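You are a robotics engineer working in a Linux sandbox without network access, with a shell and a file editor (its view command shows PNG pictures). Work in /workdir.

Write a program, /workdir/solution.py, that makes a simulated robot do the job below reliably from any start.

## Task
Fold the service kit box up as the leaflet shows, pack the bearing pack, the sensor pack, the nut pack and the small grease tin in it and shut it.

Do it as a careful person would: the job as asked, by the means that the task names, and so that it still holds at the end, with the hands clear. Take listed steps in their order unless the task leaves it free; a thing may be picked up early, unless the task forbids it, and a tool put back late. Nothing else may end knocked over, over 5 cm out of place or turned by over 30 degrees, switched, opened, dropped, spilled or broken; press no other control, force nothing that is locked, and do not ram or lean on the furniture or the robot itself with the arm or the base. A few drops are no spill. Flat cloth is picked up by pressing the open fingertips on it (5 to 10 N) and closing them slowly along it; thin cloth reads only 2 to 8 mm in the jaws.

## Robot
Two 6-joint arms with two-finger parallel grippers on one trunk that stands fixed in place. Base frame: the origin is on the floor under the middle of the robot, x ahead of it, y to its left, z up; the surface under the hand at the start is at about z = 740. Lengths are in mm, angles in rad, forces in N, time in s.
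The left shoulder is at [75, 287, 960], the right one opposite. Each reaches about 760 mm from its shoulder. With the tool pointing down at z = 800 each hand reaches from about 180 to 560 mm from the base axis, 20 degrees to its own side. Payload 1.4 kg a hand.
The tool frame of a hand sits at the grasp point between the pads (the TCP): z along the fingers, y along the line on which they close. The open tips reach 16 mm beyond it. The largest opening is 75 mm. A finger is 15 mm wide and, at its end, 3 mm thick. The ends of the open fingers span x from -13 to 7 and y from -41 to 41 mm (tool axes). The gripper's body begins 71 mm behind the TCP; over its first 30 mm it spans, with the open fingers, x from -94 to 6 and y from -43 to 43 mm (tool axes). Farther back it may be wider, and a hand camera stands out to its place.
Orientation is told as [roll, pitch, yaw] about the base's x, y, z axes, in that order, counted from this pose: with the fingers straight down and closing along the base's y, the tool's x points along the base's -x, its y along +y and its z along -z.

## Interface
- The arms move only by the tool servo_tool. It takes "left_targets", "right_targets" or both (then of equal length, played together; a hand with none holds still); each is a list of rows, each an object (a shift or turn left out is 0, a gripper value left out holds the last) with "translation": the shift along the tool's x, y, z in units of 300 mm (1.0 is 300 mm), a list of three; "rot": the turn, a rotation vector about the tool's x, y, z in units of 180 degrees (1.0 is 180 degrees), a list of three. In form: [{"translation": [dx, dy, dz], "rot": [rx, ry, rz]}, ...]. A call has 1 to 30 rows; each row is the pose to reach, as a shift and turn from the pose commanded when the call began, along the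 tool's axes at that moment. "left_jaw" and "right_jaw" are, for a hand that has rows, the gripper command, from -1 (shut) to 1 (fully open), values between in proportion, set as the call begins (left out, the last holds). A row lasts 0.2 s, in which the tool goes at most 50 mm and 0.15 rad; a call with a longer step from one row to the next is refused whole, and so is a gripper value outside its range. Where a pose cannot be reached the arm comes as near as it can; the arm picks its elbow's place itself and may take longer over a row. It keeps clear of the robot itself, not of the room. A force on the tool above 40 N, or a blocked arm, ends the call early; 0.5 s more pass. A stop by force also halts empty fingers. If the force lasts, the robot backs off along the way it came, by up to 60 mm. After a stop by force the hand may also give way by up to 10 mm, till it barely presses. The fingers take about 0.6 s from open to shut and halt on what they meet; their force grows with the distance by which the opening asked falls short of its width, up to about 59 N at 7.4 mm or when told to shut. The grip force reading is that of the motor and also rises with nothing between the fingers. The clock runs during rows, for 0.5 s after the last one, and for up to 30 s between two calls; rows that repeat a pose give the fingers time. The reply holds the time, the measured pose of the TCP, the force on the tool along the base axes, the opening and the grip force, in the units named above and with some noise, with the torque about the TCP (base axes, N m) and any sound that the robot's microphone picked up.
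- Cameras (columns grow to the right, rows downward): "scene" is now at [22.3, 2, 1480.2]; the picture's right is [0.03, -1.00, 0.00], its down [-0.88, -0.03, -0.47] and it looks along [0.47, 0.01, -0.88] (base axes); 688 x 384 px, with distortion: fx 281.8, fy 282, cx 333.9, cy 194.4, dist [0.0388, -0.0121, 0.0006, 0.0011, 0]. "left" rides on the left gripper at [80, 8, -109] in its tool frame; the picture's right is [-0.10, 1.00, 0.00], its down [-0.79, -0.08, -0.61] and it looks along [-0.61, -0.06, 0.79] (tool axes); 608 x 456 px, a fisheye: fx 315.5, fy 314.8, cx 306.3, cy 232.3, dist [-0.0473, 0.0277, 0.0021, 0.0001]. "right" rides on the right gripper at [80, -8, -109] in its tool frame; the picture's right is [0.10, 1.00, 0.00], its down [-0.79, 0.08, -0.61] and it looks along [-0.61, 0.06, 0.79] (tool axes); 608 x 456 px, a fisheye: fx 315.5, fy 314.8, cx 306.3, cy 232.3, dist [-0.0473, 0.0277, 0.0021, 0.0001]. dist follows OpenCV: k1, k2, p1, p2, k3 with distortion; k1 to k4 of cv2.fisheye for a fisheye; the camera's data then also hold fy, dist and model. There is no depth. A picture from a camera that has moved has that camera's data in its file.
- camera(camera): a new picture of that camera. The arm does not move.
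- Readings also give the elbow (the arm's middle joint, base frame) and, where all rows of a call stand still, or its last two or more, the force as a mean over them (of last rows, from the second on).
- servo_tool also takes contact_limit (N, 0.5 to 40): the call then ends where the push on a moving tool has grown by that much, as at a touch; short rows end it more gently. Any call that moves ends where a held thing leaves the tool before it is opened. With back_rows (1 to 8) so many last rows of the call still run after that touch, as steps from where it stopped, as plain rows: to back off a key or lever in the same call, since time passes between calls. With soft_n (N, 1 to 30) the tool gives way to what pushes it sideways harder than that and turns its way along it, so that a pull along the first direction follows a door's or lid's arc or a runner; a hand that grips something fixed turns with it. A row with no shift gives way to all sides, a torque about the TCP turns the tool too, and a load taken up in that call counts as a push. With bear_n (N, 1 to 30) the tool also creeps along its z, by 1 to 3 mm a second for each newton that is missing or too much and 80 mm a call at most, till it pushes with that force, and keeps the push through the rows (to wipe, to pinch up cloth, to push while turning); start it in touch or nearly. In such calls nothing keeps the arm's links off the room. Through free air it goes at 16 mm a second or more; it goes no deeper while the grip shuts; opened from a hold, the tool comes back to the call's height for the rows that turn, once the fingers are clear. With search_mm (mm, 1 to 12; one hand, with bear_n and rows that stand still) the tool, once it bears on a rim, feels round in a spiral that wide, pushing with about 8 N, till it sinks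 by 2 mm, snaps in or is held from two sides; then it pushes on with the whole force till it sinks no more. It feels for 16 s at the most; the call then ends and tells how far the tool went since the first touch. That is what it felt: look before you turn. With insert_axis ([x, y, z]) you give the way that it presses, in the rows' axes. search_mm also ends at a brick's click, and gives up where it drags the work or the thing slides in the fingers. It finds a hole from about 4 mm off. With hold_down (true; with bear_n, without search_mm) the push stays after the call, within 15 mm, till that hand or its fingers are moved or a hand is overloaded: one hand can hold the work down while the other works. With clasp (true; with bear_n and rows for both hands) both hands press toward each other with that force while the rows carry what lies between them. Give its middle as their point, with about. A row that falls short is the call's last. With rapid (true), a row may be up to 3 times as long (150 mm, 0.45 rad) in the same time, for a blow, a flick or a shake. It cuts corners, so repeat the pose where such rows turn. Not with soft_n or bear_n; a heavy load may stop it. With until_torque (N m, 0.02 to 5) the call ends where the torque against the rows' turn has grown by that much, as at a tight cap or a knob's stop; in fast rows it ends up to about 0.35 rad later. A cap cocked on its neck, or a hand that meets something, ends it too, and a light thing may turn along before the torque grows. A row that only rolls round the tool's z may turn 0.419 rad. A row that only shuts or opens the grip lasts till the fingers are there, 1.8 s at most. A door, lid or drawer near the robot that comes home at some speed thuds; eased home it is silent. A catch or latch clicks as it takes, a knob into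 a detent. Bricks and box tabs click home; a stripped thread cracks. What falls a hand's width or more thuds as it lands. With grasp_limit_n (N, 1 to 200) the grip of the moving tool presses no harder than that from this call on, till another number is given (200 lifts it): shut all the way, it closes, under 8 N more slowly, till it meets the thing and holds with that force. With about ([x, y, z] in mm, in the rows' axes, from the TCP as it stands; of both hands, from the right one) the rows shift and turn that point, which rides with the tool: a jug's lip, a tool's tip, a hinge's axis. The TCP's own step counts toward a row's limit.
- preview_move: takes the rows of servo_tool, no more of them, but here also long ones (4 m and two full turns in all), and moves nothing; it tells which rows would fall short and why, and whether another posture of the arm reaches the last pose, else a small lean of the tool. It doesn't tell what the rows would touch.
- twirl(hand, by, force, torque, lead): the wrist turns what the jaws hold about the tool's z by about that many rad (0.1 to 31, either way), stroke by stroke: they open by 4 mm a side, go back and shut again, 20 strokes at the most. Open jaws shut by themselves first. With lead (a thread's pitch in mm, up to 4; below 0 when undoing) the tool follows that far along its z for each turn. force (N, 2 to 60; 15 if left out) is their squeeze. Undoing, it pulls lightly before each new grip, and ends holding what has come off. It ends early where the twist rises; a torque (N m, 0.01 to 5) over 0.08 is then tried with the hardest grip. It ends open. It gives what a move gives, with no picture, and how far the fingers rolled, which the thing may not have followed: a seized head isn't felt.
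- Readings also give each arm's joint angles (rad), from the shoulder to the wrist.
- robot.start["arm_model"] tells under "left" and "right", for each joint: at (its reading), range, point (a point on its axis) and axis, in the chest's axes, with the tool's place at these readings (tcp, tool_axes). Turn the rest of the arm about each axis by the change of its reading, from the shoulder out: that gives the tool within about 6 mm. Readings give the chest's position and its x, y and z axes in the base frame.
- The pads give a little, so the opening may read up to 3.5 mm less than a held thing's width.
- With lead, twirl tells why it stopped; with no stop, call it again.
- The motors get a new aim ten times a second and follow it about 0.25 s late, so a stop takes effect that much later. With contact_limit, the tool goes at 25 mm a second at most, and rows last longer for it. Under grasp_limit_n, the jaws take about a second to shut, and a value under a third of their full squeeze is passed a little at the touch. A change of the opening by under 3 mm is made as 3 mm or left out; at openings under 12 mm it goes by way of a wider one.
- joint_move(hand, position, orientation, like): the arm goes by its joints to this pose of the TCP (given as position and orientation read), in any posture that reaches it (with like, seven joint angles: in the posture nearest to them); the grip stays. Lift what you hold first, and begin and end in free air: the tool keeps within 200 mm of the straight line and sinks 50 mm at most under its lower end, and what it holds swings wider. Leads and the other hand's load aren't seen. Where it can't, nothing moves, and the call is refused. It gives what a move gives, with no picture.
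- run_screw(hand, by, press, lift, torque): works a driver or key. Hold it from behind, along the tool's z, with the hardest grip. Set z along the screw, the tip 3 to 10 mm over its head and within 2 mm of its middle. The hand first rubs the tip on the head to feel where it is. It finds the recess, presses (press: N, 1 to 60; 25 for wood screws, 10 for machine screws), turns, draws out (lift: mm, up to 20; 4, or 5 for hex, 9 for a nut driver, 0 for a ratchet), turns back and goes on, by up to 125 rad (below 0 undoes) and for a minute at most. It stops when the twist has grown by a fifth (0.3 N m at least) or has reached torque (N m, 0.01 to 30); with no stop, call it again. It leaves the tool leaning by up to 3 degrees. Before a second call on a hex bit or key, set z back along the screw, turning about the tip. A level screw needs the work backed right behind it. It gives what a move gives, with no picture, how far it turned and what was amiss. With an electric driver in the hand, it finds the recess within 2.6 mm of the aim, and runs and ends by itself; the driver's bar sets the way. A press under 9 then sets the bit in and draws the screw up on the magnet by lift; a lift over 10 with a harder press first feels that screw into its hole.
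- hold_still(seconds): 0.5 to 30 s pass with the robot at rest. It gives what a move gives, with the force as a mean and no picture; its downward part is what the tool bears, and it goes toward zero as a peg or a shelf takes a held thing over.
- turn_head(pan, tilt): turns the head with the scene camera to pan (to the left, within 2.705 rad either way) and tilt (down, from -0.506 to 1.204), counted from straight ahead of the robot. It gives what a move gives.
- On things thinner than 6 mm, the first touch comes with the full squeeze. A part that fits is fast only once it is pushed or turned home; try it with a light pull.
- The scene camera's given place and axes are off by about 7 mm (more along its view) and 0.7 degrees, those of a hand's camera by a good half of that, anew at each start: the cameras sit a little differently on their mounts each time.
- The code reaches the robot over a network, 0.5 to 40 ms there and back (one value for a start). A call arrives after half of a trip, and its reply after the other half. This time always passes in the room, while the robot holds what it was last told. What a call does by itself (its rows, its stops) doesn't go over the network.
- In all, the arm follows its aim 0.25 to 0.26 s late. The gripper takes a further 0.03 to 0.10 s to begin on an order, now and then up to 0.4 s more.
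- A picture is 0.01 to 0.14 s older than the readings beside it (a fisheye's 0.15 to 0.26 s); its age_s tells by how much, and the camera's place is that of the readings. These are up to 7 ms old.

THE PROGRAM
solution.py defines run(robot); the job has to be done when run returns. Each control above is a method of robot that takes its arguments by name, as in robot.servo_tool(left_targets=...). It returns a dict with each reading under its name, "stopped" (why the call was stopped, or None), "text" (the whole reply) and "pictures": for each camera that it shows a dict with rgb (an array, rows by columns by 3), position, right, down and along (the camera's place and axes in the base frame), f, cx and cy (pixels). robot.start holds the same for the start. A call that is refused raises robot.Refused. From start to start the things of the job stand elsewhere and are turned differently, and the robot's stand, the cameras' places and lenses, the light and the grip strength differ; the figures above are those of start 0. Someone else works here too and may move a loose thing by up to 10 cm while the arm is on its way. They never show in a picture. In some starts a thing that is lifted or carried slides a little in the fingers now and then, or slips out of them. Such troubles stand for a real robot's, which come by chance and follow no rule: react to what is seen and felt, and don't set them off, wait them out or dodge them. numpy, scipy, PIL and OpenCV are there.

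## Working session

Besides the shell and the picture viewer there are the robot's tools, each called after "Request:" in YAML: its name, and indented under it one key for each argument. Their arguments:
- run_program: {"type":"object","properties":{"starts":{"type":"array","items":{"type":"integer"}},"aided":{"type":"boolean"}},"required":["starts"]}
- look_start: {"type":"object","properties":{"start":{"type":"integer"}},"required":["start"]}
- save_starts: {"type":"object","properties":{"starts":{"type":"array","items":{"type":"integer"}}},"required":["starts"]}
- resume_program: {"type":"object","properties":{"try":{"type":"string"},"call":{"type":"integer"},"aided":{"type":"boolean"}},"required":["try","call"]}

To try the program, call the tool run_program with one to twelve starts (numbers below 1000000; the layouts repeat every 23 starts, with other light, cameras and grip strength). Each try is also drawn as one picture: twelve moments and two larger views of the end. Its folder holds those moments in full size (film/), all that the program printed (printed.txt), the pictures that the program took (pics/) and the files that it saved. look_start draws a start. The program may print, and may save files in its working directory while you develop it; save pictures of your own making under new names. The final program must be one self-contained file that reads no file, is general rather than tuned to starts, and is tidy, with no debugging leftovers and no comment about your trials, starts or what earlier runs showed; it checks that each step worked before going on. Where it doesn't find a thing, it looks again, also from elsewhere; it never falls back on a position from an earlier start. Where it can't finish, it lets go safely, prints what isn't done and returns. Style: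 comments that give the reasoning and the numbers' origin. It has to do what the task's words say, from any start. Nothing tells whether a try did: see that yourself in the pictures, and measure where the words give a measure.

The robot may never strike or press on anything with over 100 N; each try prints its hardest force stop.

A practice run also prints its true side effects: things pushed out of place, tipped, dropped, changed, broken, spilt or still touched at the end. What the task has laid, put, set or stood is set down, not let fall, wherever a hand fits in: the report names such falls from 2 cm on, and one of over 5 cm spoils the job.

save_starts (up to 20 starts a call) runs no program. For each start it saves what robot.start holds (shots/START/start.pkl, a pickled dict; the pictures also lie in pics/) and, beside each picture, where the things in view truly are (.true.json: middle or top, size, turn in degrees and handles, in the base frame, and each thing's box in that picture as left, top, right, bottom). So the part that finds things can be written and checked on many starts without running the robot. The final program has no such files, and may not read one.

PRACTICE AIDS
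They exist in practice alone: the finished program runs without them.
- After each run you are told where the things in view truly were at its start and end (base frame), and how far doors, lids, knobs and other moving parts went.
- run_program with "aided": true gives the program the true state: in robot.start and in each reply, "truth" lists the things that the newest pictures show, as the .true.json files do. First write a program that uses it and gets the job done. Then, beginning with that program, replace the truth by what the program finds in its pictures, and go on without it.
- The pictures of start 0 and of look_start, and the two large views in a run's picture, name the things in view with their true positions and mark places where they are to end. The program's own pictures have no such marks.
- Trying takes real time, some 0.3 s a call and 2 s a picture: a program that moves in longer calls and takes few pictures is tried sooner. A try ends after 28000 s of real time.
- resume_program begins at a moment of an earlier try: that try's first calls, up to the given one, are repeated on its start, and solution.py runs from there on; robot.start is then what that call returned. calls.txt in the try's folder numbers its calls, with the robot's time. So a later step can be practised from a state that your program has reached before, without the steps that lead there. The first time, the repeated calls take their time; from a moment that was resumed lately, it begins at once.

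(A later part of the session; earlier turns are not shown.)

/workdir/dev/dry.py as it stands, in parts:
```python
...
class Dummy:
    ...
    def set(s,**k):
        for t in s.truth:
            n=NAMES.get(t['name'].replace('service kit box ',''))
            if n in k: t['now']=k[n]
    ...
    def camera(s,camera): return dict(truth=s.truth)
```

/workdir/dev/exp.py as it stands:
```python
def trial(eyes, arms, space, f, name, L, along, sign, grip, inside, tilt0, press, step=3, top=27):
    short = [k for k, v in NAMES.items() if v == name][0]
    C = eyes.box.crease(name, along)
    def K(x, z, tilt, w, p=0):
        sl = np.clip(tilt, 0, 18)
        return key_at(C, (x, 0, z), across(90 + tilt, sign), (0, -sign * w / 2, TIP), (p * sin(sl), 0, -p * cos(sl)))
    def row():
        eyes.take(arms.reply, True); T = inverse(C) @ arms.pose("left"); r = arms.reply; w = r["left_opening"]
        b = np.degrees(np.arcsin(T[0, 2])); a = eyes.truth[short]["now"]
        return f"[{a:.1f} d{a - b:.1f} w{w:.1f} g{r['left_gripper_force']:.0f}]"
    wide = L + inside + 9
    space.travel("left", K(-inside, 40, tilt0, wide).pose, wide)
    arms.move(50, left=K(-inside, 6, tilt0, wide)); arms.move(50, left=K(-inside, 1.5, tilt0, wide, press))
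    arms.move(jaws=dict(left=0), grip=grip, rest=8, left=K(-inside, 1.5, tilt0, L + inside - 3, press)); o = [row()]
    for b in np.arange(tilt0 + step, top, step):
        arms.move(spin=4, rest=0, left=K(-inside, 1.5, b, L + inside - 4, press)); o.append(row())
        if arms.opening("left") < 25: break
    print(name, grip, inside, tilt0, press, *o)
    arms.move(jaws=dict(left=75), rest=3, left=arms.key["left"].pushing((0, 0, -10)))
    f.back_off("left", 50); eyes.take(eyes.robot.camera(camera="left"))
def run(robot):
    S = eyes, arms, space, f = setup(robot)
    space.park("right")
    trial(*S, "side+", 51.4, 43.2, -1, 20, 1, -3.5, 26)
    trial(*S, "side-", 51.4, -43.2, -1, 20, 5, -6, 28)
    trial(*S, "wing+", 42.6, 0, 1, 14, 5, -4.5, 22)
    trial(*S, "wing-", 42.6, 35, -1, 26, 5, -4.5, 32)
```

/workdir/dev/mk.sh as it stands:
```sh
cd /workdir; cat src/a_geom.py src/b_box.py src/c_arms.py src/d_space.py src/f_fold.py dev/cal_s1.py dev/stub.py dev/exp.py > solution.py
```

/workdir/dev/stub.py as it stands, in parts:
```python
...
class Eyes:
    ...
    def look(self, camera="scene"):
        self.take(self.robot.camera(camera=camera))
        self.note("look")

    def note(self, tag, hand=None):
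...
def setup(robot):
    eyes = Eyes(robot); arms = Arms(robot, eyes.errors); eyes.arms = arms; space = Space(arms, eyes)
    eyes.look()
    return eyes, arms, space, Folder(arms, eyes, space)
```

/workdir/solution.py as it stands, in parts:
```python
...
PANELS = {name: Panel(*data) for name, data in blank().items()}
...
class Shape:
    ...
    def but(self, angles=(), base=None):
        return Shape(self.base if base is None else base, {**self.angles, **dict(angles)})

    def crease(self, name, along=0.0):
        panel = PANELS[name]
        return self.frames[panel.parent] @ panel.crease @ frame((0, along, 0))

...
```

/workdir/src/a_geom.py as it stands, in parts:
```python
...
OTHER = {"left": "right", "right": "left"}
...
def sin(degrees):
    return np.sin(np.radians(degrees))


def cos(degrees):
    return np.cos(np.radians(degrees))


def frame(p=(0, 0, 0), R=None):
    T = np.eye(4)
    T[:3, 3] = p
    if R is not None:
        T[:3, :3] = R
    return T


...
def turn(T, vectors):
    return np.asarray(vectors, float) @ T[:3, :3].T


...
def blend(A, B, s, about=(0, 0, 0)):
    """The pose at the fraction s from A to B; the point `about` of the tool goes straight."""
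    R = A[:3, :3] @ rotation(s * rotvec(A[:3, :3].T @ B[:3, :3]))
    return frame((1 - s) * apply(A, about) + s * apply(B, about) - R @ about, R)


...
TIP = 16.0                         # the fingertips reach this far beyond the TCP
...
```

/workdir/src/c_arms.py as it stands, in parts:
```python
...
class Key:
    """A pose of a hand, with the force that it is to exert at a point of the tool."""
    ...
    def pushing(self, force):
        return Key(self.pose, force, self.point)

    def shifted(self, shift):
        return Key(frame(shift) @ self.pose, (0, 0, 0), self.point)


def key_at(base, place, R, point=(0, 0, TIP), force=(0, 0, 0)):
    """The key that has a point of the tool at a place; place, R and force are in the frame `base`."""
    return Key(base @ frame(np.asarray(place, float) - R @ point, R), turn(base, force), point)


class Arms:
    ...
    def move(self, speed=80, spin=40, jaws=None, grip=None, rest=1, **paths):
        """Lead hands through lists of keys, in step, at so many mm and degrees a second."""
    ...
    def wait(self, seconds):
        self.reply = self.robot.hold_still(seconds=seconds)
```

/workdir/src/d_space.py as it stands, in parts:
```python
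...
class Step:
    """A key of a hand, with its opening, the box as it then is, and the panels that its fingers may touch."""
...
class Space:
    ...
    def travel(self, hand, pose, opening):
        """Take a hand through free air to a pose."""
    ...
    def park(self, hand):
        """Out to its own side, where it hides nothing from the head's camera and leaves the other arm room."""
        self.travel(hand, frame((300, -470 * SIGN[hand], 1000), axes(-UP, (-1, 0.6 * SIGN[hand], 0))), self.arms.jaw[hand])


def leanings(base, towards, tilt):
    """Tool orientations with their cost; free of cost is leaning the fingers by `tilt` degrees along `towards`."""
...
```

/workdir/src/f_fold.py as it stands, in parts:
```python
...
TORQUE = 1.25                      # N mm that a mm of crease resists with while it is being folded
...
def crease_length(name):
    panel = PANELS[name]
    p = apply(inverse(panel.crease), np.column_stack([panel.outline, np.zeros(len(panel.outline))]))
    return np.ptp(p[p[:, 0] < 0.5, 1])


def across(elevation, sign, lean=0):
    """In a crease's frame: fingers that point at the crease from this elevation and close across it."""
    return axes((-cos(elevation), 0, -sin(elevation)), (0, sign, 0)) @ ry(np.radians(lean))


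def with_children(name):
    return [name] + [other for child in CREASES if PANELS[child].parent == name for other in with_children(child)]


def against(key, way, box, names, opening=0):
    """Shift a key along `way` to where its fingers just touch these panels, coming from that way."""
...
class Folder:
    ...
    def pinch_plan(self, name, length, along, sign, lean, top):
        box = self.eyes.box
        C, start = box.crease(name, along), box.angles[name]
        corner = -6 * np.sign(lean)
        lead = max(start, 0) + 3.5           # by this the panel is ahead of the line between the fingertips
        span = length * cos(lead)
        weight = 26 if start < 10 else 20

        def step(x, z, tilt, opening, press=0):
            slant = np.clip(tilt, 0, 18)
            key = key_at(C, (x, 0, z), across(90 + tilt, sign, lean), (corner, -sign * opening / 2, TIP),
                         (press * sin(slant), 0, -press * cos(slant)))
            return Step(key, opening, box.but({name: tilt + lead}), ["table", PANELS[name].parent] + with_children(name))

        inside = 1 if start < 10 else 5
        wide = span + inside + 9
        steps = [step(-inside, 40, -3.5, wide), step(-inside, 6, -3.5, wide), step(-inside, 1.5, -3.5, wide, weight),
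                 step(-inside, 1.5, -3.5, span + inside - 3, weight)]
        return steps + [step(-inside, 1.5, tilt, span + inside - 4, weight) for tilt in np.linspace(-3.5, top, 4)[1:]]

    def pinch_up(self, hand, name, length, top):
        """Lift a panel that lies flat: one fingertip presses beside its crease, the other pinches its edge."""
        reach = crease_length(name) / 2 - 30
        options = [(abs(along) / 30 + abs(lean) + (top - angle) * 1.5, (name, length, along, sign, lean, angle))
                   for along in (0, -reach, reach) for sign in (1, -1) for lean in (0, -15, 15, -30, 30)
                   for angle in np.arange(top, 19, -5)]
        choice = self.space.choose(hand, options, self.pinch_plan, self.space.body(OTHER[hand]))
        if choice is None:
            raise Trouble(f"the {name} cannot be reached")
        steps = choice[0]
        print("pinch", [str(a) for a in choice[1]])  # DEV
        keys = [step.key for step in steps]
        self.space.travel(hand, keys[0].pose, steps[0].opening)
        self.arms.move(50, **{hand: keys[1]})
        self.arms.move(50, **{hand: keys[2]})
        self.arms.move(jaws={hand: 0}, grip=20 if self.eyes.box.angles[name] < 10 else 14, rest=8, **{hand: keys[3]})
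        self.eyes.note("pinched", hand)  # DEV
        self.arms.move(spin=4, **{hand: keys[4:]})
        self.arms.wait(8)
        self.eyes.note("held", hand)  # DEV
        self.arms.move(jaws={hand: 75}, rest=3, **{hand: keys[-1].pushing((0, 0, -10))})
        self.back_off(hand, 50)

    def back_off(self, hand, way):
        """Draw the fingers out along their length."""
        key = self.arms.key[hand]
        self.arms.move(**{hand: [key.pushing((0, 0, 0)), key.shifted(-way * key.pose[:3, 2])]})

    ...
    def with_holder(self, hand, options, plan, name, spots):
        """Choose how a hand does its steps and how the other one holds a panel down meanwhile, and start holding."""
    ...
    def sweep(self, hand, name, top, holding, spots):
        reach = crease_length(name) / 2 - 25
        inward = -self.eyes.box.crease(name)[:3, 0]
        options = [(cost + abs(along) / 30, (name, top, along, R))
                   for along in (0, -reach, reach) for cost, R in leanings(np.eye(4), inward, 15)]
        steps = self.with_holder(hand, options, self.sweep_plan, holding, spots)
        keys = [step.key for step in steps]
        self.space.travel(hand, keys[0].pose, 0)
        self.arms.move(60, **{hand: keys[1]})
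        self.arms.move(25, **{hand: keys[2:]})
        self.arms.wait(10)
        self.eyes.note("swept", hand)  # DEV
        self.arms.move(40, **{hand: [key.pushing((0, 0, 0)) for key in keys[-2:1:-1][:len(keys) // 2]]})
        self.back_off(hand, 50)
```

Request:
run_program:
  starts: [1]
  aided: true

```text
start 1: the program crashed; ended at 38 s after 21 calls; force stops 0; side effects: none; picture: runs/032_start1/film.png
truly, at the start (base frame, mm): service kit box middle [389.0, 69.0, 741.0], turned -3.0 degrees; bearing pack middle [422.0, -259.0, 749.0], turned 171.0 degrees; service kit box inside top [389.0, 71.0, 743.0], turned -3.0 degrees; sensor pack middle [522.0, -142.0, 749.0], turned 13.0 degrees; nut pack middle [259.0, -225.0, 749.0], turned 166.0 degrees; small grease tin middle [281.0, -153.0, 749.0], turned -7.0 degrees; service kit box left side middle [272.0, 75.0, 741.0], turned to 0.0 degrees (shut 90.0, open 0.0); service kit box left front ear middle [267.0, -28.0, 741.0], turned to -0.0 degrees (shut 90.0, open 0.0); service kit box left back ear middle [277.0, 176.0, 741.0], turned to 0.0 degrees (shut 90.0, open 0.0); service kit box front wall middle [384.0, -33.0, 741.0], turned to -0.0 degrees (shut 90.0, open 0.0); service kit box wall top middle [383.0, -62.0, 741.0], turned to -0.0 degrees (shut 90.0, open 0.0); service kit box back wall middle [394.0, 171.0, 741.0], turned to -0.0 degrees (shut 90.0, open 0.0); service kit box inner wall middle [382.0, -90.0, 741.0], turned to -0.0 degrees (shut 90.0, open 0.0); service kit box left lid wing middle [292.0, 276.0, 741.0], turned to 0.0 degrees (shut 90.0, open 0.0); service kit box right side middle [506.0, 64.0, 741.0], turned to 0.0 degrees (shut 90.0, open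 0.0); service kit box right front ear middle [501.0, -39.0, 741.0], turned to -0.0 degrees (shut 90.0, open 0.0)
truly, at the end (base frame, mm): service kit box middle [385.0, 70.0, 741.0], turned -3.0 degrees; bearing pack middle [422.0, -259.0, 749.0], turned 171.0 degrees; service kit box inside top [386.0, 72.0, 743.0], turned -3.0 degrees; sensor pack middle [522.0, -142.0, 749.0], turned 13.0 degrees; nut pack middle [259.0, -225.0, 749.0], turned 166.0 degrees; small grease tin middle [281.0, -153.0, 749.0], turned -7.0 degrees; service kit box left side middle [268.0, 76.0, 741.0], turned to -0.0 degrees (shut 90.0, open 0.0); service kit box left back ear middle [274.0, 178.0, 742.0], turned to 0.0 degrees (shut 90.0, open 0.0); service kit box back wall middle [391.0, 172.0, 742.0], turned to 0.0 degrees (shut 90.0, open 0.0); service kit box left front ear middle [263.0, -26.0, 742.0], turned to 0.0 degrees (shut 90.0, open 0.0); service kit box left lid wing middle [290.0, 278.0, 742.0], turned to 0.0 degrees (shut 90.0, open 0.0); service kit box front wall middle [380.0, -32.0, 742.0], turned to 0.0 degrees (shut 90.0, open 0.0); service kit box lid middle [396.0, 269.0, 741.0], turned to -0.0 degrees (shut 90.0, open 0.0); service kit box wall top middle [379.0, -61.0, 742.0], turned to -0.0 degrees (shut 90.0, open 0.0); service kit box inner wall middle [377.0, -89.0, 742.0], turned to -0.0 degrees (shut 90.0, open 0.0); service kit box right side middle [502.0, 64.0, 743.0], turned to 3.5 degrees (shut 90.0, open 0.0)
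truly, parts that move: service kit box left side turns from 90 (shut) to 0 (open) degrees: 0 at the start, 0 to 0 on the way, -0 at the end; service kit box left front ear turns from 90 (shut) to 0 (open) degrees: -0 at the start, -0 to -0 on the way, 0 at the end; service kit box left back ear turns from 90 (shut) to 0 (open) degrees: 0 at the start, 0 to 0 on the way, 0 at the end; service kit box front wall turns from 90 (shut) to 0 (open) degrees: -0 at the start, -0 to -0 on the way, 0 at the end; service kit box wall top turns from 90 (shut) to 0 (open) degrees: -0 at the start, -0 to -0 on the way, -0 at the end; service kit box back wall turns from 90 (shut) to 0 (open) degrees: -0 at the start, -0 to 0.1 on the way, 0 at the end; service kit box inner wall turns from 90 (shut) to 0 (open) degrees: -0 at the start, -0 to -0 on the way, -0 at the end; service kit box left lid wing turns from 90 (shut) to 0 (open) degrees: 0 at the start, 0 to 0 on the way, 0 at the end
look t=0 box [389.0, 69.0, 741.0] -3.0 0 | 
side+ 20 1 -3.5 26 [0.0 d2.6 w49.0 g16] [2.7 d2.7 w48.2 g17] [5.4 d2.4 w48.2 g16] [8.4 d2.2 w48.0 g18] [11.1 d2.1 w47.8 g17] [14.0 d2.0 w47.8 g17] [16.9 d2.0 w47.8 g17] [19.8 d1.8 w47.8 g17] [3.9 d-16.6 w34.6 g0] [2.5 d-18.9 w11.4 g0]
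STOP None ["row 5 (row 5: the arm would meet the robot's body; short by 7.0 mm and 0.017 rad)"]
Traceback (most recent call last):
  File "solution.py", line 855, in run
    trial(*S, "side-", 51.4, -43.2, -1, 20, 5, -6, 28)
    ~~~~~^^^^^^^^^^^^^^^^^^^^^^^^^^^^^^^^^^^^^^^^^^^^^
  File "solution.py", line 843, in trial
    arms.move(50, left=K(-inside, 6, tilt0, wide)); arms.move(50, left=K(-inside, 1.5, tilt0, wide, press))
                                                    ~~~~~~~~~^^^^^^^^^^^^^^^^^^^^^^^^^^^^^^^^^^^^^^^^^^^^^^
  File "solution.py", line 442, in move
    return self.play_rows(rows, jaws, grip, rest)
           ~~~~~~~~~~~~~~^^^^^^^^^^^^^^^^^^^^^^^^
  File "solution.py", line 480, in play_rows
    print("STOP", self.reply["stopped"], [self.reply[k] for k in self.reply if "reach" in k]); raise Trouble("stop")  # DEV
                                                                                               ^^^^^^^^^^^^^^^^^^^^^
<run_path>.Trouble: stop
```

```bash
cd /workdir/dev; python - <<'E'
s=open('exp.py').read()
s=s[:s.index('    trial(*S, "side+"')]+'''    trial(*S, "side+", 51.4, 43.2, -1, 20, 3, -7, 31, top=24)
    trial(*S, "wing+", 42.6, 0, 1, 14, 3, -6, 24, top=24)
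    trial(*S, "flap", 43, 0, 1, 14, 3, -9, 30, top=24)
    trial(*S, "side-", 51.4, -50, -1, 14, 3, -5, 20, top=24)
'''
s=s.replace('''    def K(x, z, tilt, w, p=0):''','''    def K(x, z, tilt, w, p=0):''')
open('exp.py','w').write(s)
E
sh mk.sh
```

```text
(no output)
```

Request:
run_program:
  starts: [1]
  aided: true

```text
start 1: the program ran to its end; ended at 91 s after 51 calls; force stops 0; side effects: none; picture: runs/033_start1/film.png
truly, at the start (base frame, mm): service kit box middle [389.0, 69.0, 741.0], turned -3.0 degrees; bearing pack middle [422.0, -259.0, 749.0], turned 171.0 degrees; service kit box inside top [389.0, 71.0, 743.0], turned -3.0 degrees; sensor pack middle [522.0, -142.0, 749.0], turned 13.0 degrees; nut pack middle [259.0, -225.0, 749.0], turned 166.0 degrees; small grease tin middle [281.0, -153.0, 749.0], turned -7.0 degrees; service kit box left side middle [272.0, 75.0, 741.0], turned to 0.0 degrees (shut 90.0, open 0.0); service kit box left front ear middle [267.0, -28.0, 741.0], turned to -0.0 degrees (shut 90.0, open 0.0); service kit box left back ear middle [277.0, 176.0, 741.0], turned to 0.0 degrees (shut 90.0, open 0.0); service kit box front wall middle [384.0, -33.0, 741.0], turned to -0.0 degrees (shut 90.0, open 0.0); service kit box wall top middle [383.0, -62.0, 741.0], turned to -0.0 degrees (shut 90.0, open 0.0); service kit box back wall middle [394.0, 171.0, 741.0], turned to -0.0 degrees (shut 90.0, open 0.0); service kit box inner wall middle [382.0, -90.0, 741.0], turned to -0.0 degrees (shut 90.0, open 0.0); service kit box left lid wing middle [292.0, 276.0, 741.0], turned to 0.0 degrees (shut 90.0, open 0.0); service kit box right side middle [506.0, 64.0, 741.0], turned to 0.0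 degrees (shut 90.0, open 0.0); service kit box right front ear middle [501.0, -39.0, 741.0], turned to -0.0 degrees (shut 90.0, open 0.0)
truly, at the end (base frame, mm): service kit box middle [390.0, 70.0, 742.0], turned -3.0 degrees; bearing pack middle [422.0, -259.0, 749.0], turned 171.0 degrees; service kit box inside top [390.0, 71.0, 743.0], turned -3.0 degrees; sensor pack middle [522.0, -142.0, 749.0], turned 13.0 degrees; nut pack middle [259.0, -225.0, 749.0], turned 166.0 degrees; small grease tin middle [281.0, -153.0, 749.0], turned -7.0 degrees; service kit box left side middle [273.0, 75.0, 744.0], turned to 5.0 degrees (shut 90.0, open 0.0); service kit box left back ear middle [278.0, 177.0, 744.0], turned to 0.0 degrees (shut 90.0, open 0.0); service kit box back wall middle [395.0, 172.0, 742.0], turned to 0.0 degrees (shut 90.0, open 0.0); service kit box left front ear middle [268.0, -27.0, 744.0], turned to 0.0 degrees (shut 90.0, open 0.0); service kit box left lid wing middle [293.0, 277.0, 742.0], turned to 0.0 degrees (shut 90.0, open 0.0); service kit box lid middle [399.0, 269.0, 742.0], turned to -0.0 degrees (shut 90.0, open 0.0); service kit box front wall middle [385.0, -32.0, 742.0], turned to 0.0 degrees (shut 90.0, open 0.0); service kit box wall top middle [383.0, -61.0, 742.0], turned to -0.0 degrees (shut 90.0, open 0.0); service kit box right side middle [507.0, 64.0, 742.0], turned to 0.0 degrees (shut 90.0, open 0.0); service kit box right back ear middle [512.0, 166.0, 742.0], turned to 0.1 degrees (shut 90.0, open 0.0)
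truly, parts that move: service kit box left side turns from 90 (shut) to 0 (open) degrees: 0 at the start, 0 to 25 on the way, 5 at the end; service kit box left front ear turns from 90 (shut) to 0 (open) degrees: -0 at the start, -0 to -0 on the way, 0 at the end; service kit box left back ear turns from 90 (shut) to 0 (open) degrees: 0 at the start, 0 to 0 on the way, 0 at the end; service kit box front wall turns from 90 (shut) to 0 (open) degrees: -0 at the start, -0 to -0 on the way, 0 at the end; service kit box wall top turns from 90 (shut) to 0 (open) degrees: -0 at the start, -0 to -0 on the way, -0 at the end; service kit box back wall turns from 90 (shut) to 0 (open) degrees: -0 at the start, -0 to -0 on the way, 0 at the end; service kit box inner wall turns from 90 (shut) to 0 (open) degrees: -0 at the start, -0 to -0 on the way, -0 at the end; service kit box left lid wing turns from 90 (shut) to 0 (open) degrees: 0 at the start, 0 to 0 on the way, 0 at the end
look t=0 box [389.0, 69.0, 741.0] -3.0 0 | 
side+ 20 3 -7 31 [-0.0 d4.2 w38.2 g16] [-0.0 d2.0 w38.2 g16] [-0.0 d0.0 w26.6 g0] [-0.0 d-1.1 w9.1 g1]
wing+ 14 3 -6 24 [0.0 d4.1 w36.3 g13] [2.4 d4.0 w36.3 g13] [5.3 d4.1 w36.3 g13] [8.2 d3.9 w36.3 g13] [11.0 d3.7 w36.2 g13] [0.0 d-7.0 w0.0 g46]
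flap 14 3 -9 30 [0.0 d3.7 w39.0 g9] [0.1 d3.8 w32.0 g16] [0.0 d0.9 w31.8 g16] [0.0 d-0.3 w4.3 g6]
side- 14 3 -5 20 [0.1 d3.1 w45.9 g16] [2.3 d3.1 w45.9 g17] [5.7 d3.3 w45.9 g16] [8.4 d3.1 w45.9 g16] [11.3 d3.0 w45.8 g16] [13.6 d2.7 w45.8 g16] [16.4 d2.4 w45.8 g16] [19.4 d2.3 w45.8 g16] [22.0 d1.9 w45.8 g16] [25.0 d1.9 w45.8 g15]
```

```bash
cd /workdir/dev; python - <<'E'
s=open('exp.py').read()
s=s[:s.index('    trial(*S, "side+"')]+'''    trial(*S, "side+", 51.4, 43.2, -1, 12, 5, -4.5, 26, 9)
    trial(*S, "wing+", 42.6, 0, 1, 10, 5, -5, 26, 9)
    trial(*S, "flap", 43, 0, 1, 12, 5, -6.5, 28, 12)
    trial(*S, "side-", 51.4, -50, -1, 8, 5, -4.5, 24, 8)
'''
s=s.replace("press, step=3, top=27)","press, Q, step=4.5, top=32)")
s=s.replace("(p * sin(sl), 0, -p * cos(sl))","(-Q * p / press * np.clip((35 - tilt) / 20, 0, 1), 0, -p)")
open('exp.py','w').write(s)
E
sh mk.sh
```

```text
(no output)
```

Request:
run_program:
  starts: [1]
  aided: true

```text
start 1: the program ran to its end; ended at 119 s after 63 calls; force stops 0; side effects: none; picture: runs/034_start1/film.png
truly, at the start (base frame, mm): service kit box middle [389.0, 69.0, 741.0], turned -3.0 degrees; bearing pack middle [422.0, -259.0, 749.0], turned 171.0 degrees; service kit box inside top [389.0, 71.0, 743.0], turned -3.0 degrees; sensor pack middle [522.0, -142.0, 749.0], turned 13.0 degrees; nut pack middle [259.0, -225.0, 749.0], turned 166.0 degrees; small grease tin middle [281.0, -153.0, 749.0], turned -7.0 degrees; service kit box left side middle [272.0, 75.0, 741.0], turned to 0.0 degrees (shut 90.0, open 0.0); service kit box left front ear middle [267.0, -28.0, 741.0], turned to -0.0 degrees (shut 90.0, open 0.0); service kit box left back ear middle [277.0, 176.0,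 741.0], turned to 0.0 degrees (shut 90.0, open 0.0); service kit box front wall middle [384.0, -33.0, 741.0], turned to -0.0 degrees (shut 90.0, open 0.0); service kit box wall top middle [383.0, -62.0, 741.0], turned to -0.0 degrees (shut 90.0, open 0.0); service kit box back wall middle [394.0, 171.0, 741.0], turned to -0.0 degrees (shut 90.0, open 0.0); service kit box inner wall middle [382.0, -90.0, 741.0], turned to -0.0 degrees (shut 90.0, open 0.0); service kit box left lid wing middle [292.0, 276.0, 741.0], turned to 0.0 degrees (shut 90.0, open 0.0); service kit box right side middle [506.0, 64.0, 741.0], turned to 0.0 degrees (shut 90.0, open 0.0); service kit box right front ear middle [501.0, -39.0, 741.0], turned to -0.0 degrees (shut 90.0, open 0.0)
truly, at the end (base frame, mm): service kit box middle [388.0, 58.0, 742.0], turned -2.0 degrees; bearing pack middle [422.0, -259.0, 749.0], turned 171.0 degrees; service kit box inside top [388.0, 60.0, 743.0], turned -2.0 degrees; sensor pack middle [522.0, -142.0, 749.0], turned 13.0 degrees; nut pack middle [259.0, -225.0, 749.0], turned 166.0 degrees; small grease tin middle [281.0, -153.0, 749.0], turned -7.0 degrees; service kit box left side middle [271.0, 63.0, 747.0], turned to 11.8 degrees (shut 90.0, open 0.0); service kit box left back ear middle [275.0, 165.0, 747.0], turned to 0.0 degrees (shut 90.0, open 0.0); service kit box back wall middle [392.0, 161.0, 742.0], turned to 0.0 degrees (shut 90.0, open 0.0); service kit box left front ear middle [267.0, -39.0, 747.0], turned to 0.0 degrees (shut 90.0, open 0.0); service kit box left lid wing middle [290.0, 265.0, 742.0], turned to 0.1 degrees (shut 90.0, open 0.0); service kit box front wall middle [383.0, -44.0, 742.0], turned to 0.0 degrees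 (shut 90.0, open 0.0); service kit box lid middle [396.0, 257.0, 742.0], turned to -0.0 degrees (shut 90.0, open 0.0); service kit box wall top middle [382.0, -73.0, 742.0], turned to 0.0 degrees (shut 90.0, open 0.0); service kit box right side middle [504.0, 53.0, 747.0], turned to 11.9 degrees (shut 90.0, open 0.0); service kit box right back ear middle [508.0, 155.0, 747.0], turned to 0.0 degrees (shut 90.0, open 0.0)
truly, parts that move: service kit box left side turns from 90 (shut) to 0 (open) degrees: 0 at the start, 0 to 34.9 on the way, 11.8 at the end; service kit box left front ear turns from 90 (shut) to 0 (open) degrees: -0 at the start, -0 to -0 on the way, 0 at the end; service kit box left back ear turns from 90 (shut) to 0 (open) degrees: 0 at the start, 0 to 0 on the way, 0 at the end; service kit box front wall turns from 90 (shut) to 0 (open) degrees: -0 at the start, -0 to -0 on the way, 0 at the end; service kit box wall top turns from 90 (shut) to 0 (open) degrees: -0 at the start, -0 to -0 on the way, 0 at the end; service kit box back wall turns from 90 (shut) to 0 (open) degrees: -0 at the start, -0 to -0 on the way, 0 at the end; service kit box inner wall turns from 90 (shut) to 0 (open) degrees: -0 at the start, -0 to -0 on the way, 0 at the end; service kit box left lid wing turns from 90 (shut) to 0 (open) degrees: 0 at the start, 0 to 0.1 on the way, 0.1 at the end
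look t=0 box [389.0, 69.0, 741.0] -3.0 0 | 
side+ 12 5 -4.5 26 [0.0 d4.3 w50.7 g7] [4.1 d4.7 w49.8 g12] [8.5 d4.8 w49.6 g11] [12.8 d5.1 w49.4 g10] [17.1 d5.1 w49.3 g9] [21.3 d5.2 w49.3 g8] [25.9 d5.2 w49.0 g12] [30.2 d5.3 w48.8 g11] [34.4 d5.0 w48.3 g8]
wing+ 10 5 -5 26 [0.1 d4.9 w43.4 g8] [4.1 d5.1 w42.6 g12] [8.5 d5.2 w42.4 g11] [13.1 d5.4 w42.2 g10] [17.7 d5.6 w42.1 g9] [22.0 d5.8 w41.9 g8] [26.4 d5.9 w41.8 g8] [31.1 d5.8 w41.6 g6] [35.1 d5.4 w40.8 g8]
flap 12 5 -6.5 28 [0.0 d4.2 w42.7 g9] [2.4 d4.4 w39.4 g16] [6.9 d4.5 w39.4 g16] [11.0 d4.5 w39.0 g15] [15.6 d4.6 w38.7 g13] [20.4 d4.6 w38.7 g13] [24.4 d4.5 w38.7 g13] [28.7 d4.4 w38.7 g13] [33.6 d4.3 w38.7 g13]
side- 8 5 -4.5 24 [0.0 d3.5 w50.1 g7] [3.7 d3.7 w49.9 g6] [8.2 d3.9 w49.8 g6] [12.5 d4.1 w49.8 g4] [17.3 d4.2 w49.4 g3] [21.4 d4.1 w49.3 g5] [25.9 d4.0 w49.3 g4] [30.6 d4.0 w49.0 g3] [34.9 d4.0 w48.6 g5]
```

```bash
cd /workdir/src; python - <<'E'
s=open('f_fold.py').read()
old=s[s.index('        lead = max(start, 0)'):s.index('    def pinch_up')]
new='''        lead = max(start, 0) + 4.5           # by this the panel is ahead of the line between the fingertips
        span = length * cos(lead)
        weight = 26 if start < 8 else 20

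        def step(z, tilt, opening, press=0):
            inward = 0.31 * np.clip((35 - tilt) / 20, 0, 1) * (1 if start < 8 else 0.6)
            key = key_at(C, (-5, 0, z), across(90 + tilt, sign, lean), (corner, -sign * opening / 2, TIP),
                         (-inward * press, 0, -press))
            return Step(key, opening, box.but({name: tilt + lead}), ["table", PANELS[name].parent] + with_children(name))

        wide = span + 14
        steps = [step(40, -4.5, wide), step(6, -4.5, wide), step(1.5, -4.5, wide, weight), step(1.5, -4.5, span + 2, weight)]
        return steps + [step(1.5, tilt, span + 1, weight) for tilt in np.linspace(-4.5, top, 4)[1:]]

'''
s=s.replace(old,new)
s=s.replace("grip=20 if self.eyes.box.angles[name] < 10 else 14","grip=10")
s=s.replace('''        self.eyes.note("pinched", hand)  # DEV\n''','')
s=s.replace("self.arms.move(spin=4,","self.arms.move(spin=5,")
s+='''
    def ear_plan(self, name, top, R):
        """Shut fingers that walk an ear round its upright crease."""
        box = self.eyes.box
        C, start = box.crease(name), box.angles[name]
        C = C @ frame((0, -6 * np.sign(C[2, 1]), 0))
        steps = []
        for angle in np.linspace(start, top, int((top - start) / 20) + 2):
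            then = box.but({name: angle})
            out, normal = turn(C, [(cos(angle), 0, sin(angle)), (sin(angle), 0, -cos(angle))])
            # The fingers cross the ear's upper half about 40 mm from the crease, however they lean.
            tip = C[:3, 3] + out * (40 + 25 * R[:, 2] @ out)
            key = against(key_at(np.eye(4), tip, R), normal, then, [name])
            if not steps:
                clear = key.shifted(10 * normal)
                steps += [Step(clear.shifted(-55 * R[:, 2]), 0, box), Step(clear, 0, box)]
            push = min((angle - start) / 25, 1) * TORQUE * crease_length(name) / 40
            steps.append(Step(key.pushing(-push * normal), 0, then, [name]))
        return steps

    def turn_ear(self, hand, name, top, holding, spots):
        options = [(2 * cost, (name, top, R)) for cost, R in leanings(np.eye(4), (1, 0, 0), 0) if R[2, 2] < -0.8]
        self.push_through(hand, self.with_holder(hand, options, self.ear_plan, holding, spots))
'''
old=s[s.index('        steps = self.with_holder(hand, options, self.sweep_plan'):s.index('    def ear_plan')]
s=s.replace(old,'''        self.push_through(hand, self.with_holder(hand, options, self.sweep_plan, holding, spots))

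    def push_through(self, hand, steps):
        keys = [step.key for step in steps]
        self.space.travel(hand, keys[0].pose, 0)
        self.arms.move(60, **{hand: keys[1]})
        self.arms.move(25, **{hand: keys[2:]})
        self.arms.wait(10)
        self.eyes.note("swept", hand)  # DEV
        self.arms.move(40, **{hand: [key.pushing((0, 0, 0)) for key in keys[-2:1:-1][:len(keys) // 2]]})
        self.back_off(hand, 55)
        self.back_off(OTHER[hand], 55)

''')
open('f_fold.py','w').write(s)
E
cd ../dev; cat > exp.py <<'E'
def run(robot):
    eyes, arms, space, f = setup(robot)
    space.park("right")
    for s in "-+":
        f.pinch_up("left", "side" + s, 51.4, 35); eyes.look()
        f.sweep("left", "side" + s, 133, "floor", [(0, -50), (0, -100)]); eyes.look()
    for s in "-+":
        f.turn_ear("left", "back ear" + s, 150, "floor", [(0, -50), (0, -100)]); eyes.look()
    for s in "-+":
        f.turn_ear("right", "front ear" + s, 145, "floor", [(0, 30), (0, 160)]); eyes.look()
E
sh mk.sh; cat > t.py <<'E'
from dry import *
d=Dummy();eyes,arms,space,f=setup(d);t=time.time()
d.set(**{'side-':80,'side+':80});eyes.look();space.park("right")
for s in "-+":
    f.turn_ear("left", "back ear" + s, 150, "floor", [(0, -50), (0, -100)]);d.set(**{'back ear'+s:88}); eyes.look();print(time.time()-t)
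for s in "-+":
    f.turn_ear("right", "front ear" + s, 145, "floor", [(0, 30), (0, 160)]);d.set(**{'front ear'+s:85}); eyes.look();print(time.time()-t)
E
python t.py | grep -v "t="
```

```text
holder (0, -100) [ 0.2  0.4 -0.9] [-0.8  0.7  0.1] worker [ 0.1 -0.2 -1. ] [ 0.   1.  -0.2]
1.2454681396484375
holder (0, -100) [ 0.2  0.4 -0.9] [-0.8  0.7  0.1] worker [ 0.  0. -1.] [-0.7 -0.7  0. ]
1.741926670074463
holder (0, 160) [ 0.2 -0.4 -0.9] [ 0.1  0.9 -0.4] worker [ 0.  0. -1.] [-0. -1.  0.]
2.3228163719177246
holder (0, 160) [ 0.2 -0.4 -0.9] [ 0.1  0.9 -0.4] worker [ 0.  0. -1.] [-0.7  0.7  0. ]
2.7844276428222656
```

Request:
run_program:
  starts: [1]
  aided: true

```text
start 1: the program crashed; ended at 125 s after 35 calls; force stops 0; side effects: kit box is still touched; picture: runs/035_start1/film.png
truly, at the start (base frame, mm): service kit box middle [389.0, 69.0, 741.0], turned -3.0 degrees; bearing pack middle [422.0, -259.0, 749.0], turned 171.0 degrees; service kit box inside top [389.0, 71.0, 743.0], turned -3.0 degrees; sensor pack middle [522.0, -142.0, 749.0], turned 13.0 degrees; nut pack middle [259.0, -225.0, 749.0], turned 166.0 degrees; small grease tin middle [281.0, -153.0, 749.0], turned -7.0 degrees; service kit box left side middle [272.0, 75.0, 741.0], turned to 0.0 degrees (shut 90.0, open 0.0); service kit box left front ear middle [267.0, -28.0, 741.0], turned to -0.0 degrees (shut 90.0, open 0.0); service kit box left back ear middle [277.0, 176.0, 741.0], turned to 0.0 degrees (shut 90.0, open 0.0); service kit box front wall middle [384.0, -33.0, 741.0], turned to -0.0 degrees (shut 90.0, open 0.0); service kit box wall top middle [383.0, -62.0, 741.0], turned to -0.0 degrees (shut 90.0, open 0.0); service kit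 box back wall middle [394.0, 171.0, 741.0], turned to -0.0 degrees (shut 90.0, open 0.0); service kit box inner wall middle [382.0, -90.0, 741.0], turned to -0.0 degrees (shut 90.0, open 0.0); service kit box left lid wing middle [292.0, 276.0, 741.0], turned to 0.0 degrees (shut 90.0, open 0.0); service kit box right side middle [506.0, 64.0, 741.0], turned to 0.0 degrees (shut 90.0, open 0.0); service kit box right front ear middle [501.0, -39.0, 741.0], turned to -0.0 degrees (shut 90.0, open 0.0)
truly, at the end (base frame, mm): service kit box middle [389.0, 68.0, 741.0], turned -3.0 degrees; bearing pack middle [422.0, -259.0, 749.0], turned 171.0 degrees; service kit box inside top [389.0, 70.0, 743.0], turned -3.0 degrees; nut pack middle [259.0, -225.0, 749.0], turned 166.0 degrees; small grease tin middle [281.0, -153.0, 749.0], turned -7.0 degrees; service kit box front wall middle [384.0, -34.0, 742.0], turned to 0.1 degrees (shut 90.0, open 0.0); service kit box wall top middle [383.0, -63.0, 742.0], turned to 0.2 degrees (shut 90.0, open 0.0); service kit box left front ear middle [288.0, -30.0, 767.0], turned to -1.2 degrees (shut 90.0, open 0.0); service kit box inner wall middle [382.0, -91.0, 742.0], turned to -0.0 degrees (shut 90.0, open 0.0); service kit box left side middle [293.0, 72.0, 767.0], turned to 80.4 degrees (shut 90.0, open 0.0); service kit box right front ear middle [501.0, -40.0, 742.0], turned to 1.1 degrees (shut 90.0, open 0.0); service kit box right side middle [506.0, 63.0, 742.0], turned to 0.0 degrees (shut 90.0, open 0.0); service kit box back wall middle [394.0, 170.0, 741.0], turned to -0.0 degrees (shut 90.0, open 0.0); service kit box left back ear middle [298.0, 174.0, 767.0], turned to -1.2 degrees (shut 90.0, open 0.0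); service kit box right back ear middle [511.0, 164.0, 742.0], turned to 0.0 degrees (shut 90.0, open 0.0); service kit box lid middle [398.0, 267.0, 741.0], turned to 0.0 degrees (shut 90.0, open 0.0)
truly, parts that move: service kit box left side turns from 90 (shut) to 0 (open) degrees: 0 at the start, 0 to 136.1 on the way, 80.4 at the end; service kit box left front ear turns from 90 (shut) to 0 (open) degrees: -0 at the start, -2.2 to -0 on the way, -1.2 at the end; service kit box left back ear turns from 90 (shut) to 0 (open) degrees: 0 at the start, -2.3 to 0 on the way, -1.2 at the end; service kit box front wall turns from 90 (shut) to 0 (open) degrees: -0 at the start, -0 to 0.1 on the way, 0.1 at the end; service kit box wall top turns from 90 (shut) to 0 (open) degrees: -0 at the start, -0 to 0.2 on the way, 0.2 at the end; service kit box back wall turns from 90 (shut) to 0 (open) degrees: -0 at the start, -0 to 0.1 on the way, -0 at the end; service kit box inner wall turns from 90 (shut) to 0 (open) degrees: -0 at the start, -0 to -0 on the way, -0 at the end; service kit box left lid wing turns from 90 (shut) to 0 (open) degrees: 0 at the start, 0 to 0 on the way, 0 at the end
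look t=0 box [389.0, 69.0, 741.0] -3.0 0 | 
pinch ['side-', '51.4', '-43.2', '1', '15', '35']
held t=30 box [390.0, 68.0, 741.0] -3.0 0 | s-=38 | l [-86.3  48.8  -0.6] want [-86.5  43.2   3. ] rot [ 1.3 -0.3 -0.5] F [-1.   0.2 26.6] w 47.0 8.7
look t=34 box [393.0, 68.0, 742.0] -3.0 0 | s-=15
holder (0, -100) [ 0.2  0.4 -0.9] [-0.8  0.7  0.1] worker [-0.1 -0.2 -1. ] [-0.   1.  -0.2]
swept t=70 box [393.0, 68.0, 741.0] -3.0 0 | s-=136 fe-=-2 be-=-2 | l [-62.8  43.8  33.2] want [-69.   48.2  31.1] rot [-0.9 -1.4 -0.2] F [-3.7  0.1  4.2] w 0.3 0.0
look t=76 box [393.0, 68.0, 742.0] -3.0 0 | s-=81
pinch ['side+', '51.4', '43.2', '-1', '0', '35']
held t=107 box [391.0, 68.0, 741.0] -3.0 0 | s-=80 | l [ 61.2  49.6 -16.4] want [86.5 43.2  3. ] rot [ 1.9  4.9 -1.2] F [-0.8  0.2 21.7] w 0.0 19.1
look t=111 box [389.0, 68.0, 742.0] -3.0 0 | s-=80
solution.py:20: RuntimeWarning: invalid value encountered in divide
  return v / np.linalg.norm(v)
holder (0, -50) [ 0.2  0.4 -0.9] [ 0.1 -0.9 -0.4] worker [-0.1 -0.2 -1. ] [ 0.  -1.   0.2]
Traceback (most recent call last):
  File "solution.py", line 859, in run
    f.sweep("left", "side" + s, 133, "floor", [(0, -50), (0, -100)]); eyes.look()
    ~~~~~~~^^^^^^^^^^^^^^^^^^^^^^^^^^^^^^^^^^^^^^^^^^^^^^^^^^^^^^^^^
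  File "solution.py", line 769, in sweep
    self.push_through(hand, self.with_holder(hand, options, self.sweep_plan, holding, spots))
    ~~~~~~~~~~~~~~~~~^^^^^^^^^^^^^^^^^^^^^^^^^^^^^^^^^^^^^^^^^^^^^^^^^^^^^^^^^^^^^^^^^^^^^^^^
  File "solution.py", line 773, in push_through
    self.space.travel(hand, keys[0].pose, 0)
    ~~~~~~~~~~~~~~~~~^^^^^^^^^^^^^^^^^^^^^^^
  File "solution.py", line 609, in travel
    path = self.route(hand, goal, max(opening, self.arms.opening(hand)))
  File "solution.py", line 594, in route
    if free(first[-1][-1], branch[-1]):
       ~~~~^^^^^^^^^^^^^^^^^^^^^^^^^^^
  File "solution.py", line 575, in free
    for s in self.chance.permutation(np.linspace(0, 1, int(abs(b - a).max() / 0.04) + 2)):
                                                       ~~~^^^^^^^^^^^^^^^^^^^^^^^^^
ValueError: cannot convert float NaN to integer
```

```bash
cd /workdir; cut -c1-110 runs/035_start1/calls.txt | sed -n 18,32p; sed -n '/def pinch_plan/,/def back_off/p' src/f_fold.py
```

```text
18 69.6 s hold_still
19 72.3 s servo_tool
20 74.0 s servo_tool
21 76.5 s servo_tool
22 76.5 s camera
23 83.0 s servo_tool
24 84.5 s servo_tool
25 86.6 s servo_tool
26 88.9 s servo_tool
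27 95.4 s servo_tool
28 98.6 s servo_tool
29 107.1 s hold_still
30 109.0 s servo_tool
31 111.1 s servo_tool
32 111.1 s camera
    def pinch_plan(self, name, length, along, sign, lean, top):
        box = self.eyes.box
        C, start = box.crease(name, along), box.angles[name]
        corner = -6 * np.sign(lean)
        lead = max(start, 0) + 4.5           # by this the panel is ahead of the line between the fingertips
        span = length * cos(lead)
        weight = 26 if start < 8 else 20

        def step(z, tilt, opening, press=0):
            inward = 0.31 * np.clip((35 - tilt) / 20, 0, 1) * (1 if start < 8 else 0.6)
            key = key_at(C, (-5, 0, z), across(90 + tilt, sign, lean), (corner, -sign * opening / 2, TIP),
                         (-inward * press, 0, -press))
            return Step(key, opening, box.but({name: tilt + lead}), ["table", PANELS[name].parent] + with_children(name))

        wide = span + 14
        steps = [step(40, -4.5, wide), step(6, -4.5, wide), step(1.5, -4.5, wide, weight), step(1.5, -4.5, span + 2, weight)]
        return steps + [step(1.5, tilt, span + 1, weight) for tilt in np.linspace(-4.5, top, 4)[1:]]

    def pinch_up(self, hand, name, length, top):
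        """Lift a panel that lies flat: one fingertip presses beside its crease, the other pinches its edge."""
        reach = crease_length(name) / 2 - 30
        options = [(abs(along) / 30 + abs(lean) + (top - angle) * 1.5, (name, length, along, sign, lean, angle))
                   for along in (0, -reach, reach) for sign in (1, -1) for lean in (0, -15, 15, -30, 30)
                   for angle in np.arange(top, 19, -5)]
        choice = self.space.choose(hand, options, self.pinch_plan, self.space.body(OTHER[hand]))
        if choice is None:
            raise Trouble(f"the {name} cannot be reached")
        steps = choice[0]
        print("pinch", [str(a) for a in choice[1]])  # DEV
        keys = [step.key for step in steps]
        self.space.travel(hand, keys[0].pose, steps[0].opening)
        self.arms.move(50, **{hand: keys[1]})
        self.arms.move(50, **{hand: keys[2]})
        self.arms.move(jaws={hand: 0}, grip=10, rest=8, **{hand: keys[3]})
        self.arms.move(spin=5, **{hand: keys[4:]})
        self.arms.wait(8)
        self.eyes.note("held", hand)  # DEV
        self.arms.move(jaws={hand: 75}, rest=3, **{hand: keys[-1].pushing((0, 0, -10))})
        self.back_off(hand, 50)

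    def back_off(self, hand, way):
```

```bash
cd /workdir/dev; cat > exp.py <<'E'
def run(robot):
    eyes, arms, space, f = setup(robot)
    st = f.pinch_plan("side+", 51.4, 43.2, -1, 0, 35); k = [s.key for s in st]
    space.travel("left", k[0].pose, st[0].opening)
    arms.move(50, left=k[1]); eyes.note("above", "left")
    arms.move(50, left=k[2]); eyes.note("press", "left"); robot.camera(camera="left")
    arms.move(jaws=dict(left=0), grip=10, rest=8, left=k[3]); eyes.note("pinched", "left"); robot.camera(camera="left")
    for s in (.25, .5, .75, 1):
        arms.move(spin=5, rest=0, left=Key(blend(k[3].pose, k[4].pose, s, k[4].point), k[4].force, k[4].point)); eyes.note(f"s{s}", "left")
    arms.move(spin=5, left=k[5:]); eyes.note("end", "left")
    arms.move(jaws=dict(left=75), rest=3, left=arms.key["left"].pushing((0, 0, -10)))
    f.back_off("left", 50); eyes.look()
E
sh mk.sh
```

```text
(no output)
```

Request:
resume_program:
  try: "035_start1"
  call: 22
  aided: true

```text
start 1: the program ran to its end; ended at 105 s after 15 calls; force stops 0; side effects: none; picture: runs/036_start1/film.png
truly, at the start (base frame, mm): service kit box middle [389.0, 69.0, 741.0], turned -3.0 degrees; bearing pack middle [422.0, -259.0, 749.0], turned 171.0 degrees; service kit box inside top [389.0, 71.0, 743.0], turned -3.0 degrees; sensor pack middle [522.0, -142.0, 749.0], turned 13.0 degrees; nut pack middle [259.0, -225.0, 749.0], turned 166.0 degrees; small grease tin middle [281.0, -153.0, 749.0], turned -7.0 degrees; service kit box left side middle [272.0, 75.0, 741.0], turned to 0.0 degrees (shut 90.0, open 0.0); service kit box left front ear middle [267.0, -28.0, 741.0], turned to -0.0 degrees (shut 90.0, open 0.0); service kit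 box left back ear middle [277.0, 176.0, 741.0], turned to 0.0 degrees (shut 90.0, open 0.0); service kit box front wall middle [384.0, -33.0, 741.0], turned to -0.0 degrees (shut 90.0, open 0.0); service kit box wall top middle [383.0, -62.0, 741.0], turned to -0.0 degrees (shut 90.0, open 0.0); service kit box back wall middle [394.0, 171.0, 741.0], turned to -0.0 degrees (shut 90.0, open 0.0); service kit box inner wall middle [382.0, -90.0, 741.0], turned to -0.0 degrees (shut 90.0, open 0.0); service kit box left lid wing middle [292.0, 276.0, 741.0], turned to 0.0 degrees (shut 90.0, open 0.0); service kit box right side middle [506.0, 64.0, 741.0], turned to 0.0 degrees (shut 90.0, open 0.0); service kit box right front ear middle [501.0, -39.0, 741.0], turned to -0.0 degrees (shut 90.0, open 0.0)
truly, at the end (base frame, mm): service kit box middle [392.0, 67.0, 742.0], turned -2.0 degrees; bearing pack middle [422.0, -259.0, 749.0], turned 171.0 degrees; service kit box inside top [392.0, 69.0, 743.0], turned -2.0 degrees; sensor pack middle [522.0, -142.0, 749.0], turned 13.0 degrees; nut pack middle [259.0, -225.0, 749.0], turned 166.0 degrees; small grease tin middle [281.0, -153.0, 749.0], turned -7.0 degrees; service kit box wall top middle [387.0, -64.0, 742.0], turned to 0.2 degrees (shut 90.0, open 0.0); service kit box inner wall middle [386.0, -92.0, 742.0], turned to -0.0 degrees (shut 90.0, open 0.0); service kit box front wall middle [388.0, -35.0, 742.0], turned to 0.0 degrees (shut 90.0, open 0.0); service kit box left front ear middle [292.0, -31.0, 767.0], turned to -1.2 degrees (shut 90.0, open 0.0); service kit box right side middle [508.0, 62.0, 748.0], turned to 13.6 degrees (shut 90.0, open 0.0); service kit box right back ear middle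 [512.0, 164.0, 747.0], turned to 0.0 degrees (shut 90.0, open 0.0); service kit box back wall middle [396.0, 169.0, 742.0], turned to 0.0 degrees (shut 90.0, open 0.0); service kit box right front ear middle [504.0, -40.0, 748.0], turned to 1.2 degrees (shut 90.0, open 0.0); service kit box left side middle [296.0, 71.0, 767.0], turned to 80.6 degrees (shut 90.0, open 0.0); service kit box right lid wing middle [507.0, 265.0, 742.0], turned to 0.0 degrees (shut 90.0, open 0.0)
truly, parts that move: service kit box left side turns from 90 (shut) to 0 (open) degrees: 0 at the start, 0 to 136.1 on the way, 80.6 at the end; service kit box left front ear turns from 90 (shut) to 0 (open) degrees: -0 at the start, -2.2 to -0 on the way, -1.2 at the end; service kit box left back ear turns from 90 (shut) to 0 (open) degrees: 0 at the start, -2.3 to 0 on the way, -1.2 at the end; service kit box front wall turns from 90 (shut) to 0 (open) degrees: -0 at the start, -0 to -0 on the way, 0 at the end; service kit box wall top turns from 90 (shut) to 0 (open) degrees: -0 at the start, -0 to 0.2 on the way, 0.2 at the end; service kit box back wall turns from 90 (shut) to 0 (open) degrees: -0 at the start, -0 to -0 on the way, 0 at the end; service kit box inner wall turns from 90 (shut) to 0 (open) degrees: -0 at the start, -0 to -0 on the way, -0 at the end; service kit box left lid wing turns from 90 (shut) to 0 (open) degrees: 0 at the start, 0 to 0 on the way, 0 at the end
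look t=76 box [393.0, 68.0, 742.0] -3.0 0 | s-=81
above t=84 box [393.0, 68.0, 742.0] -3.0 0 | s-=81 | l [87.5 44.4  8.5] want [86.5 43.2  7.5] rot [ 0.  -0.1  0.3] F [-1.2 -0.1  0.8] w 65.4 0.0
press t=86 box [393.0, 68.0, 742.0] -3.0 0 | s-=81 | l [79.5 45.6 -1.4] want [86.5 43.2  3. ] rot [ 1.   0.7 -1.1] F [ 0.   1.6 24.9] w 65.3 0.2
pinched t=89 box [393.0, 68.0, 741.0] -3.0 0 | s-=81 | l [84.5 45.3 -2.6] want [86.5 43.2  3. ] rot [ 1.3 -0.3 -1.1] F [ 4.4  0.4 23.2] w 51.8 6.2
s0.25 t=91 box [393.0, 68.0, 741.0] -3.0 0 | s-=81 s+=3 | l [83.9 45.2 -2.6] want [86.9 43.2  3. ] rot [ 1.   0.4 -0.9] F [ 7.6  0.2 22. ] w 51.0 11.9
s0.5 t=92 box [393.0, 68.0, 741.0] -3.0 0 | s-=81 s+=6 | l [82.8 45.3 -2.7] want [86.7 43.2  3. ] rot [ 0.6  1.2 -0.9] F [ 8.7 -0.5 22.5] w 50.9 10.9
s0.75 t=94 box [393.0, 68.0, 741.0] -3.0 0 | s-=81 s+=9 | l [81.3 45.4 -2.6] want [86.6 43.2  3. ] rot [ 0.8  1.  -0.7] F [ 9.9 -2.  21.7] w 50.9 10.6
s1 t=95 box [393.0, 67.0, 741.0] -3.0 0 | s-=81 s+=12 | l [80.3 45.5 -2.8] want [86.5 43.2  3. ] rot [ 0.2  1.2 -0.7] F [ 8.2 -0.7 20.9] w 50.6 9.3
end t=101 box [392.0, 67.0, 741.0] -2.0 0 | s-=81 s+=38 | l [79.1 46.4 -3.3] want [86.5 43.2  3. ] rot [ 0.8  1.9 -0.1] F [ 4.4 -0.3 20.8] w 49.0 6.2
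look t=105 box [392.0, 67.0, 742.0] -2.0 0 | s-=81 s+=14
```

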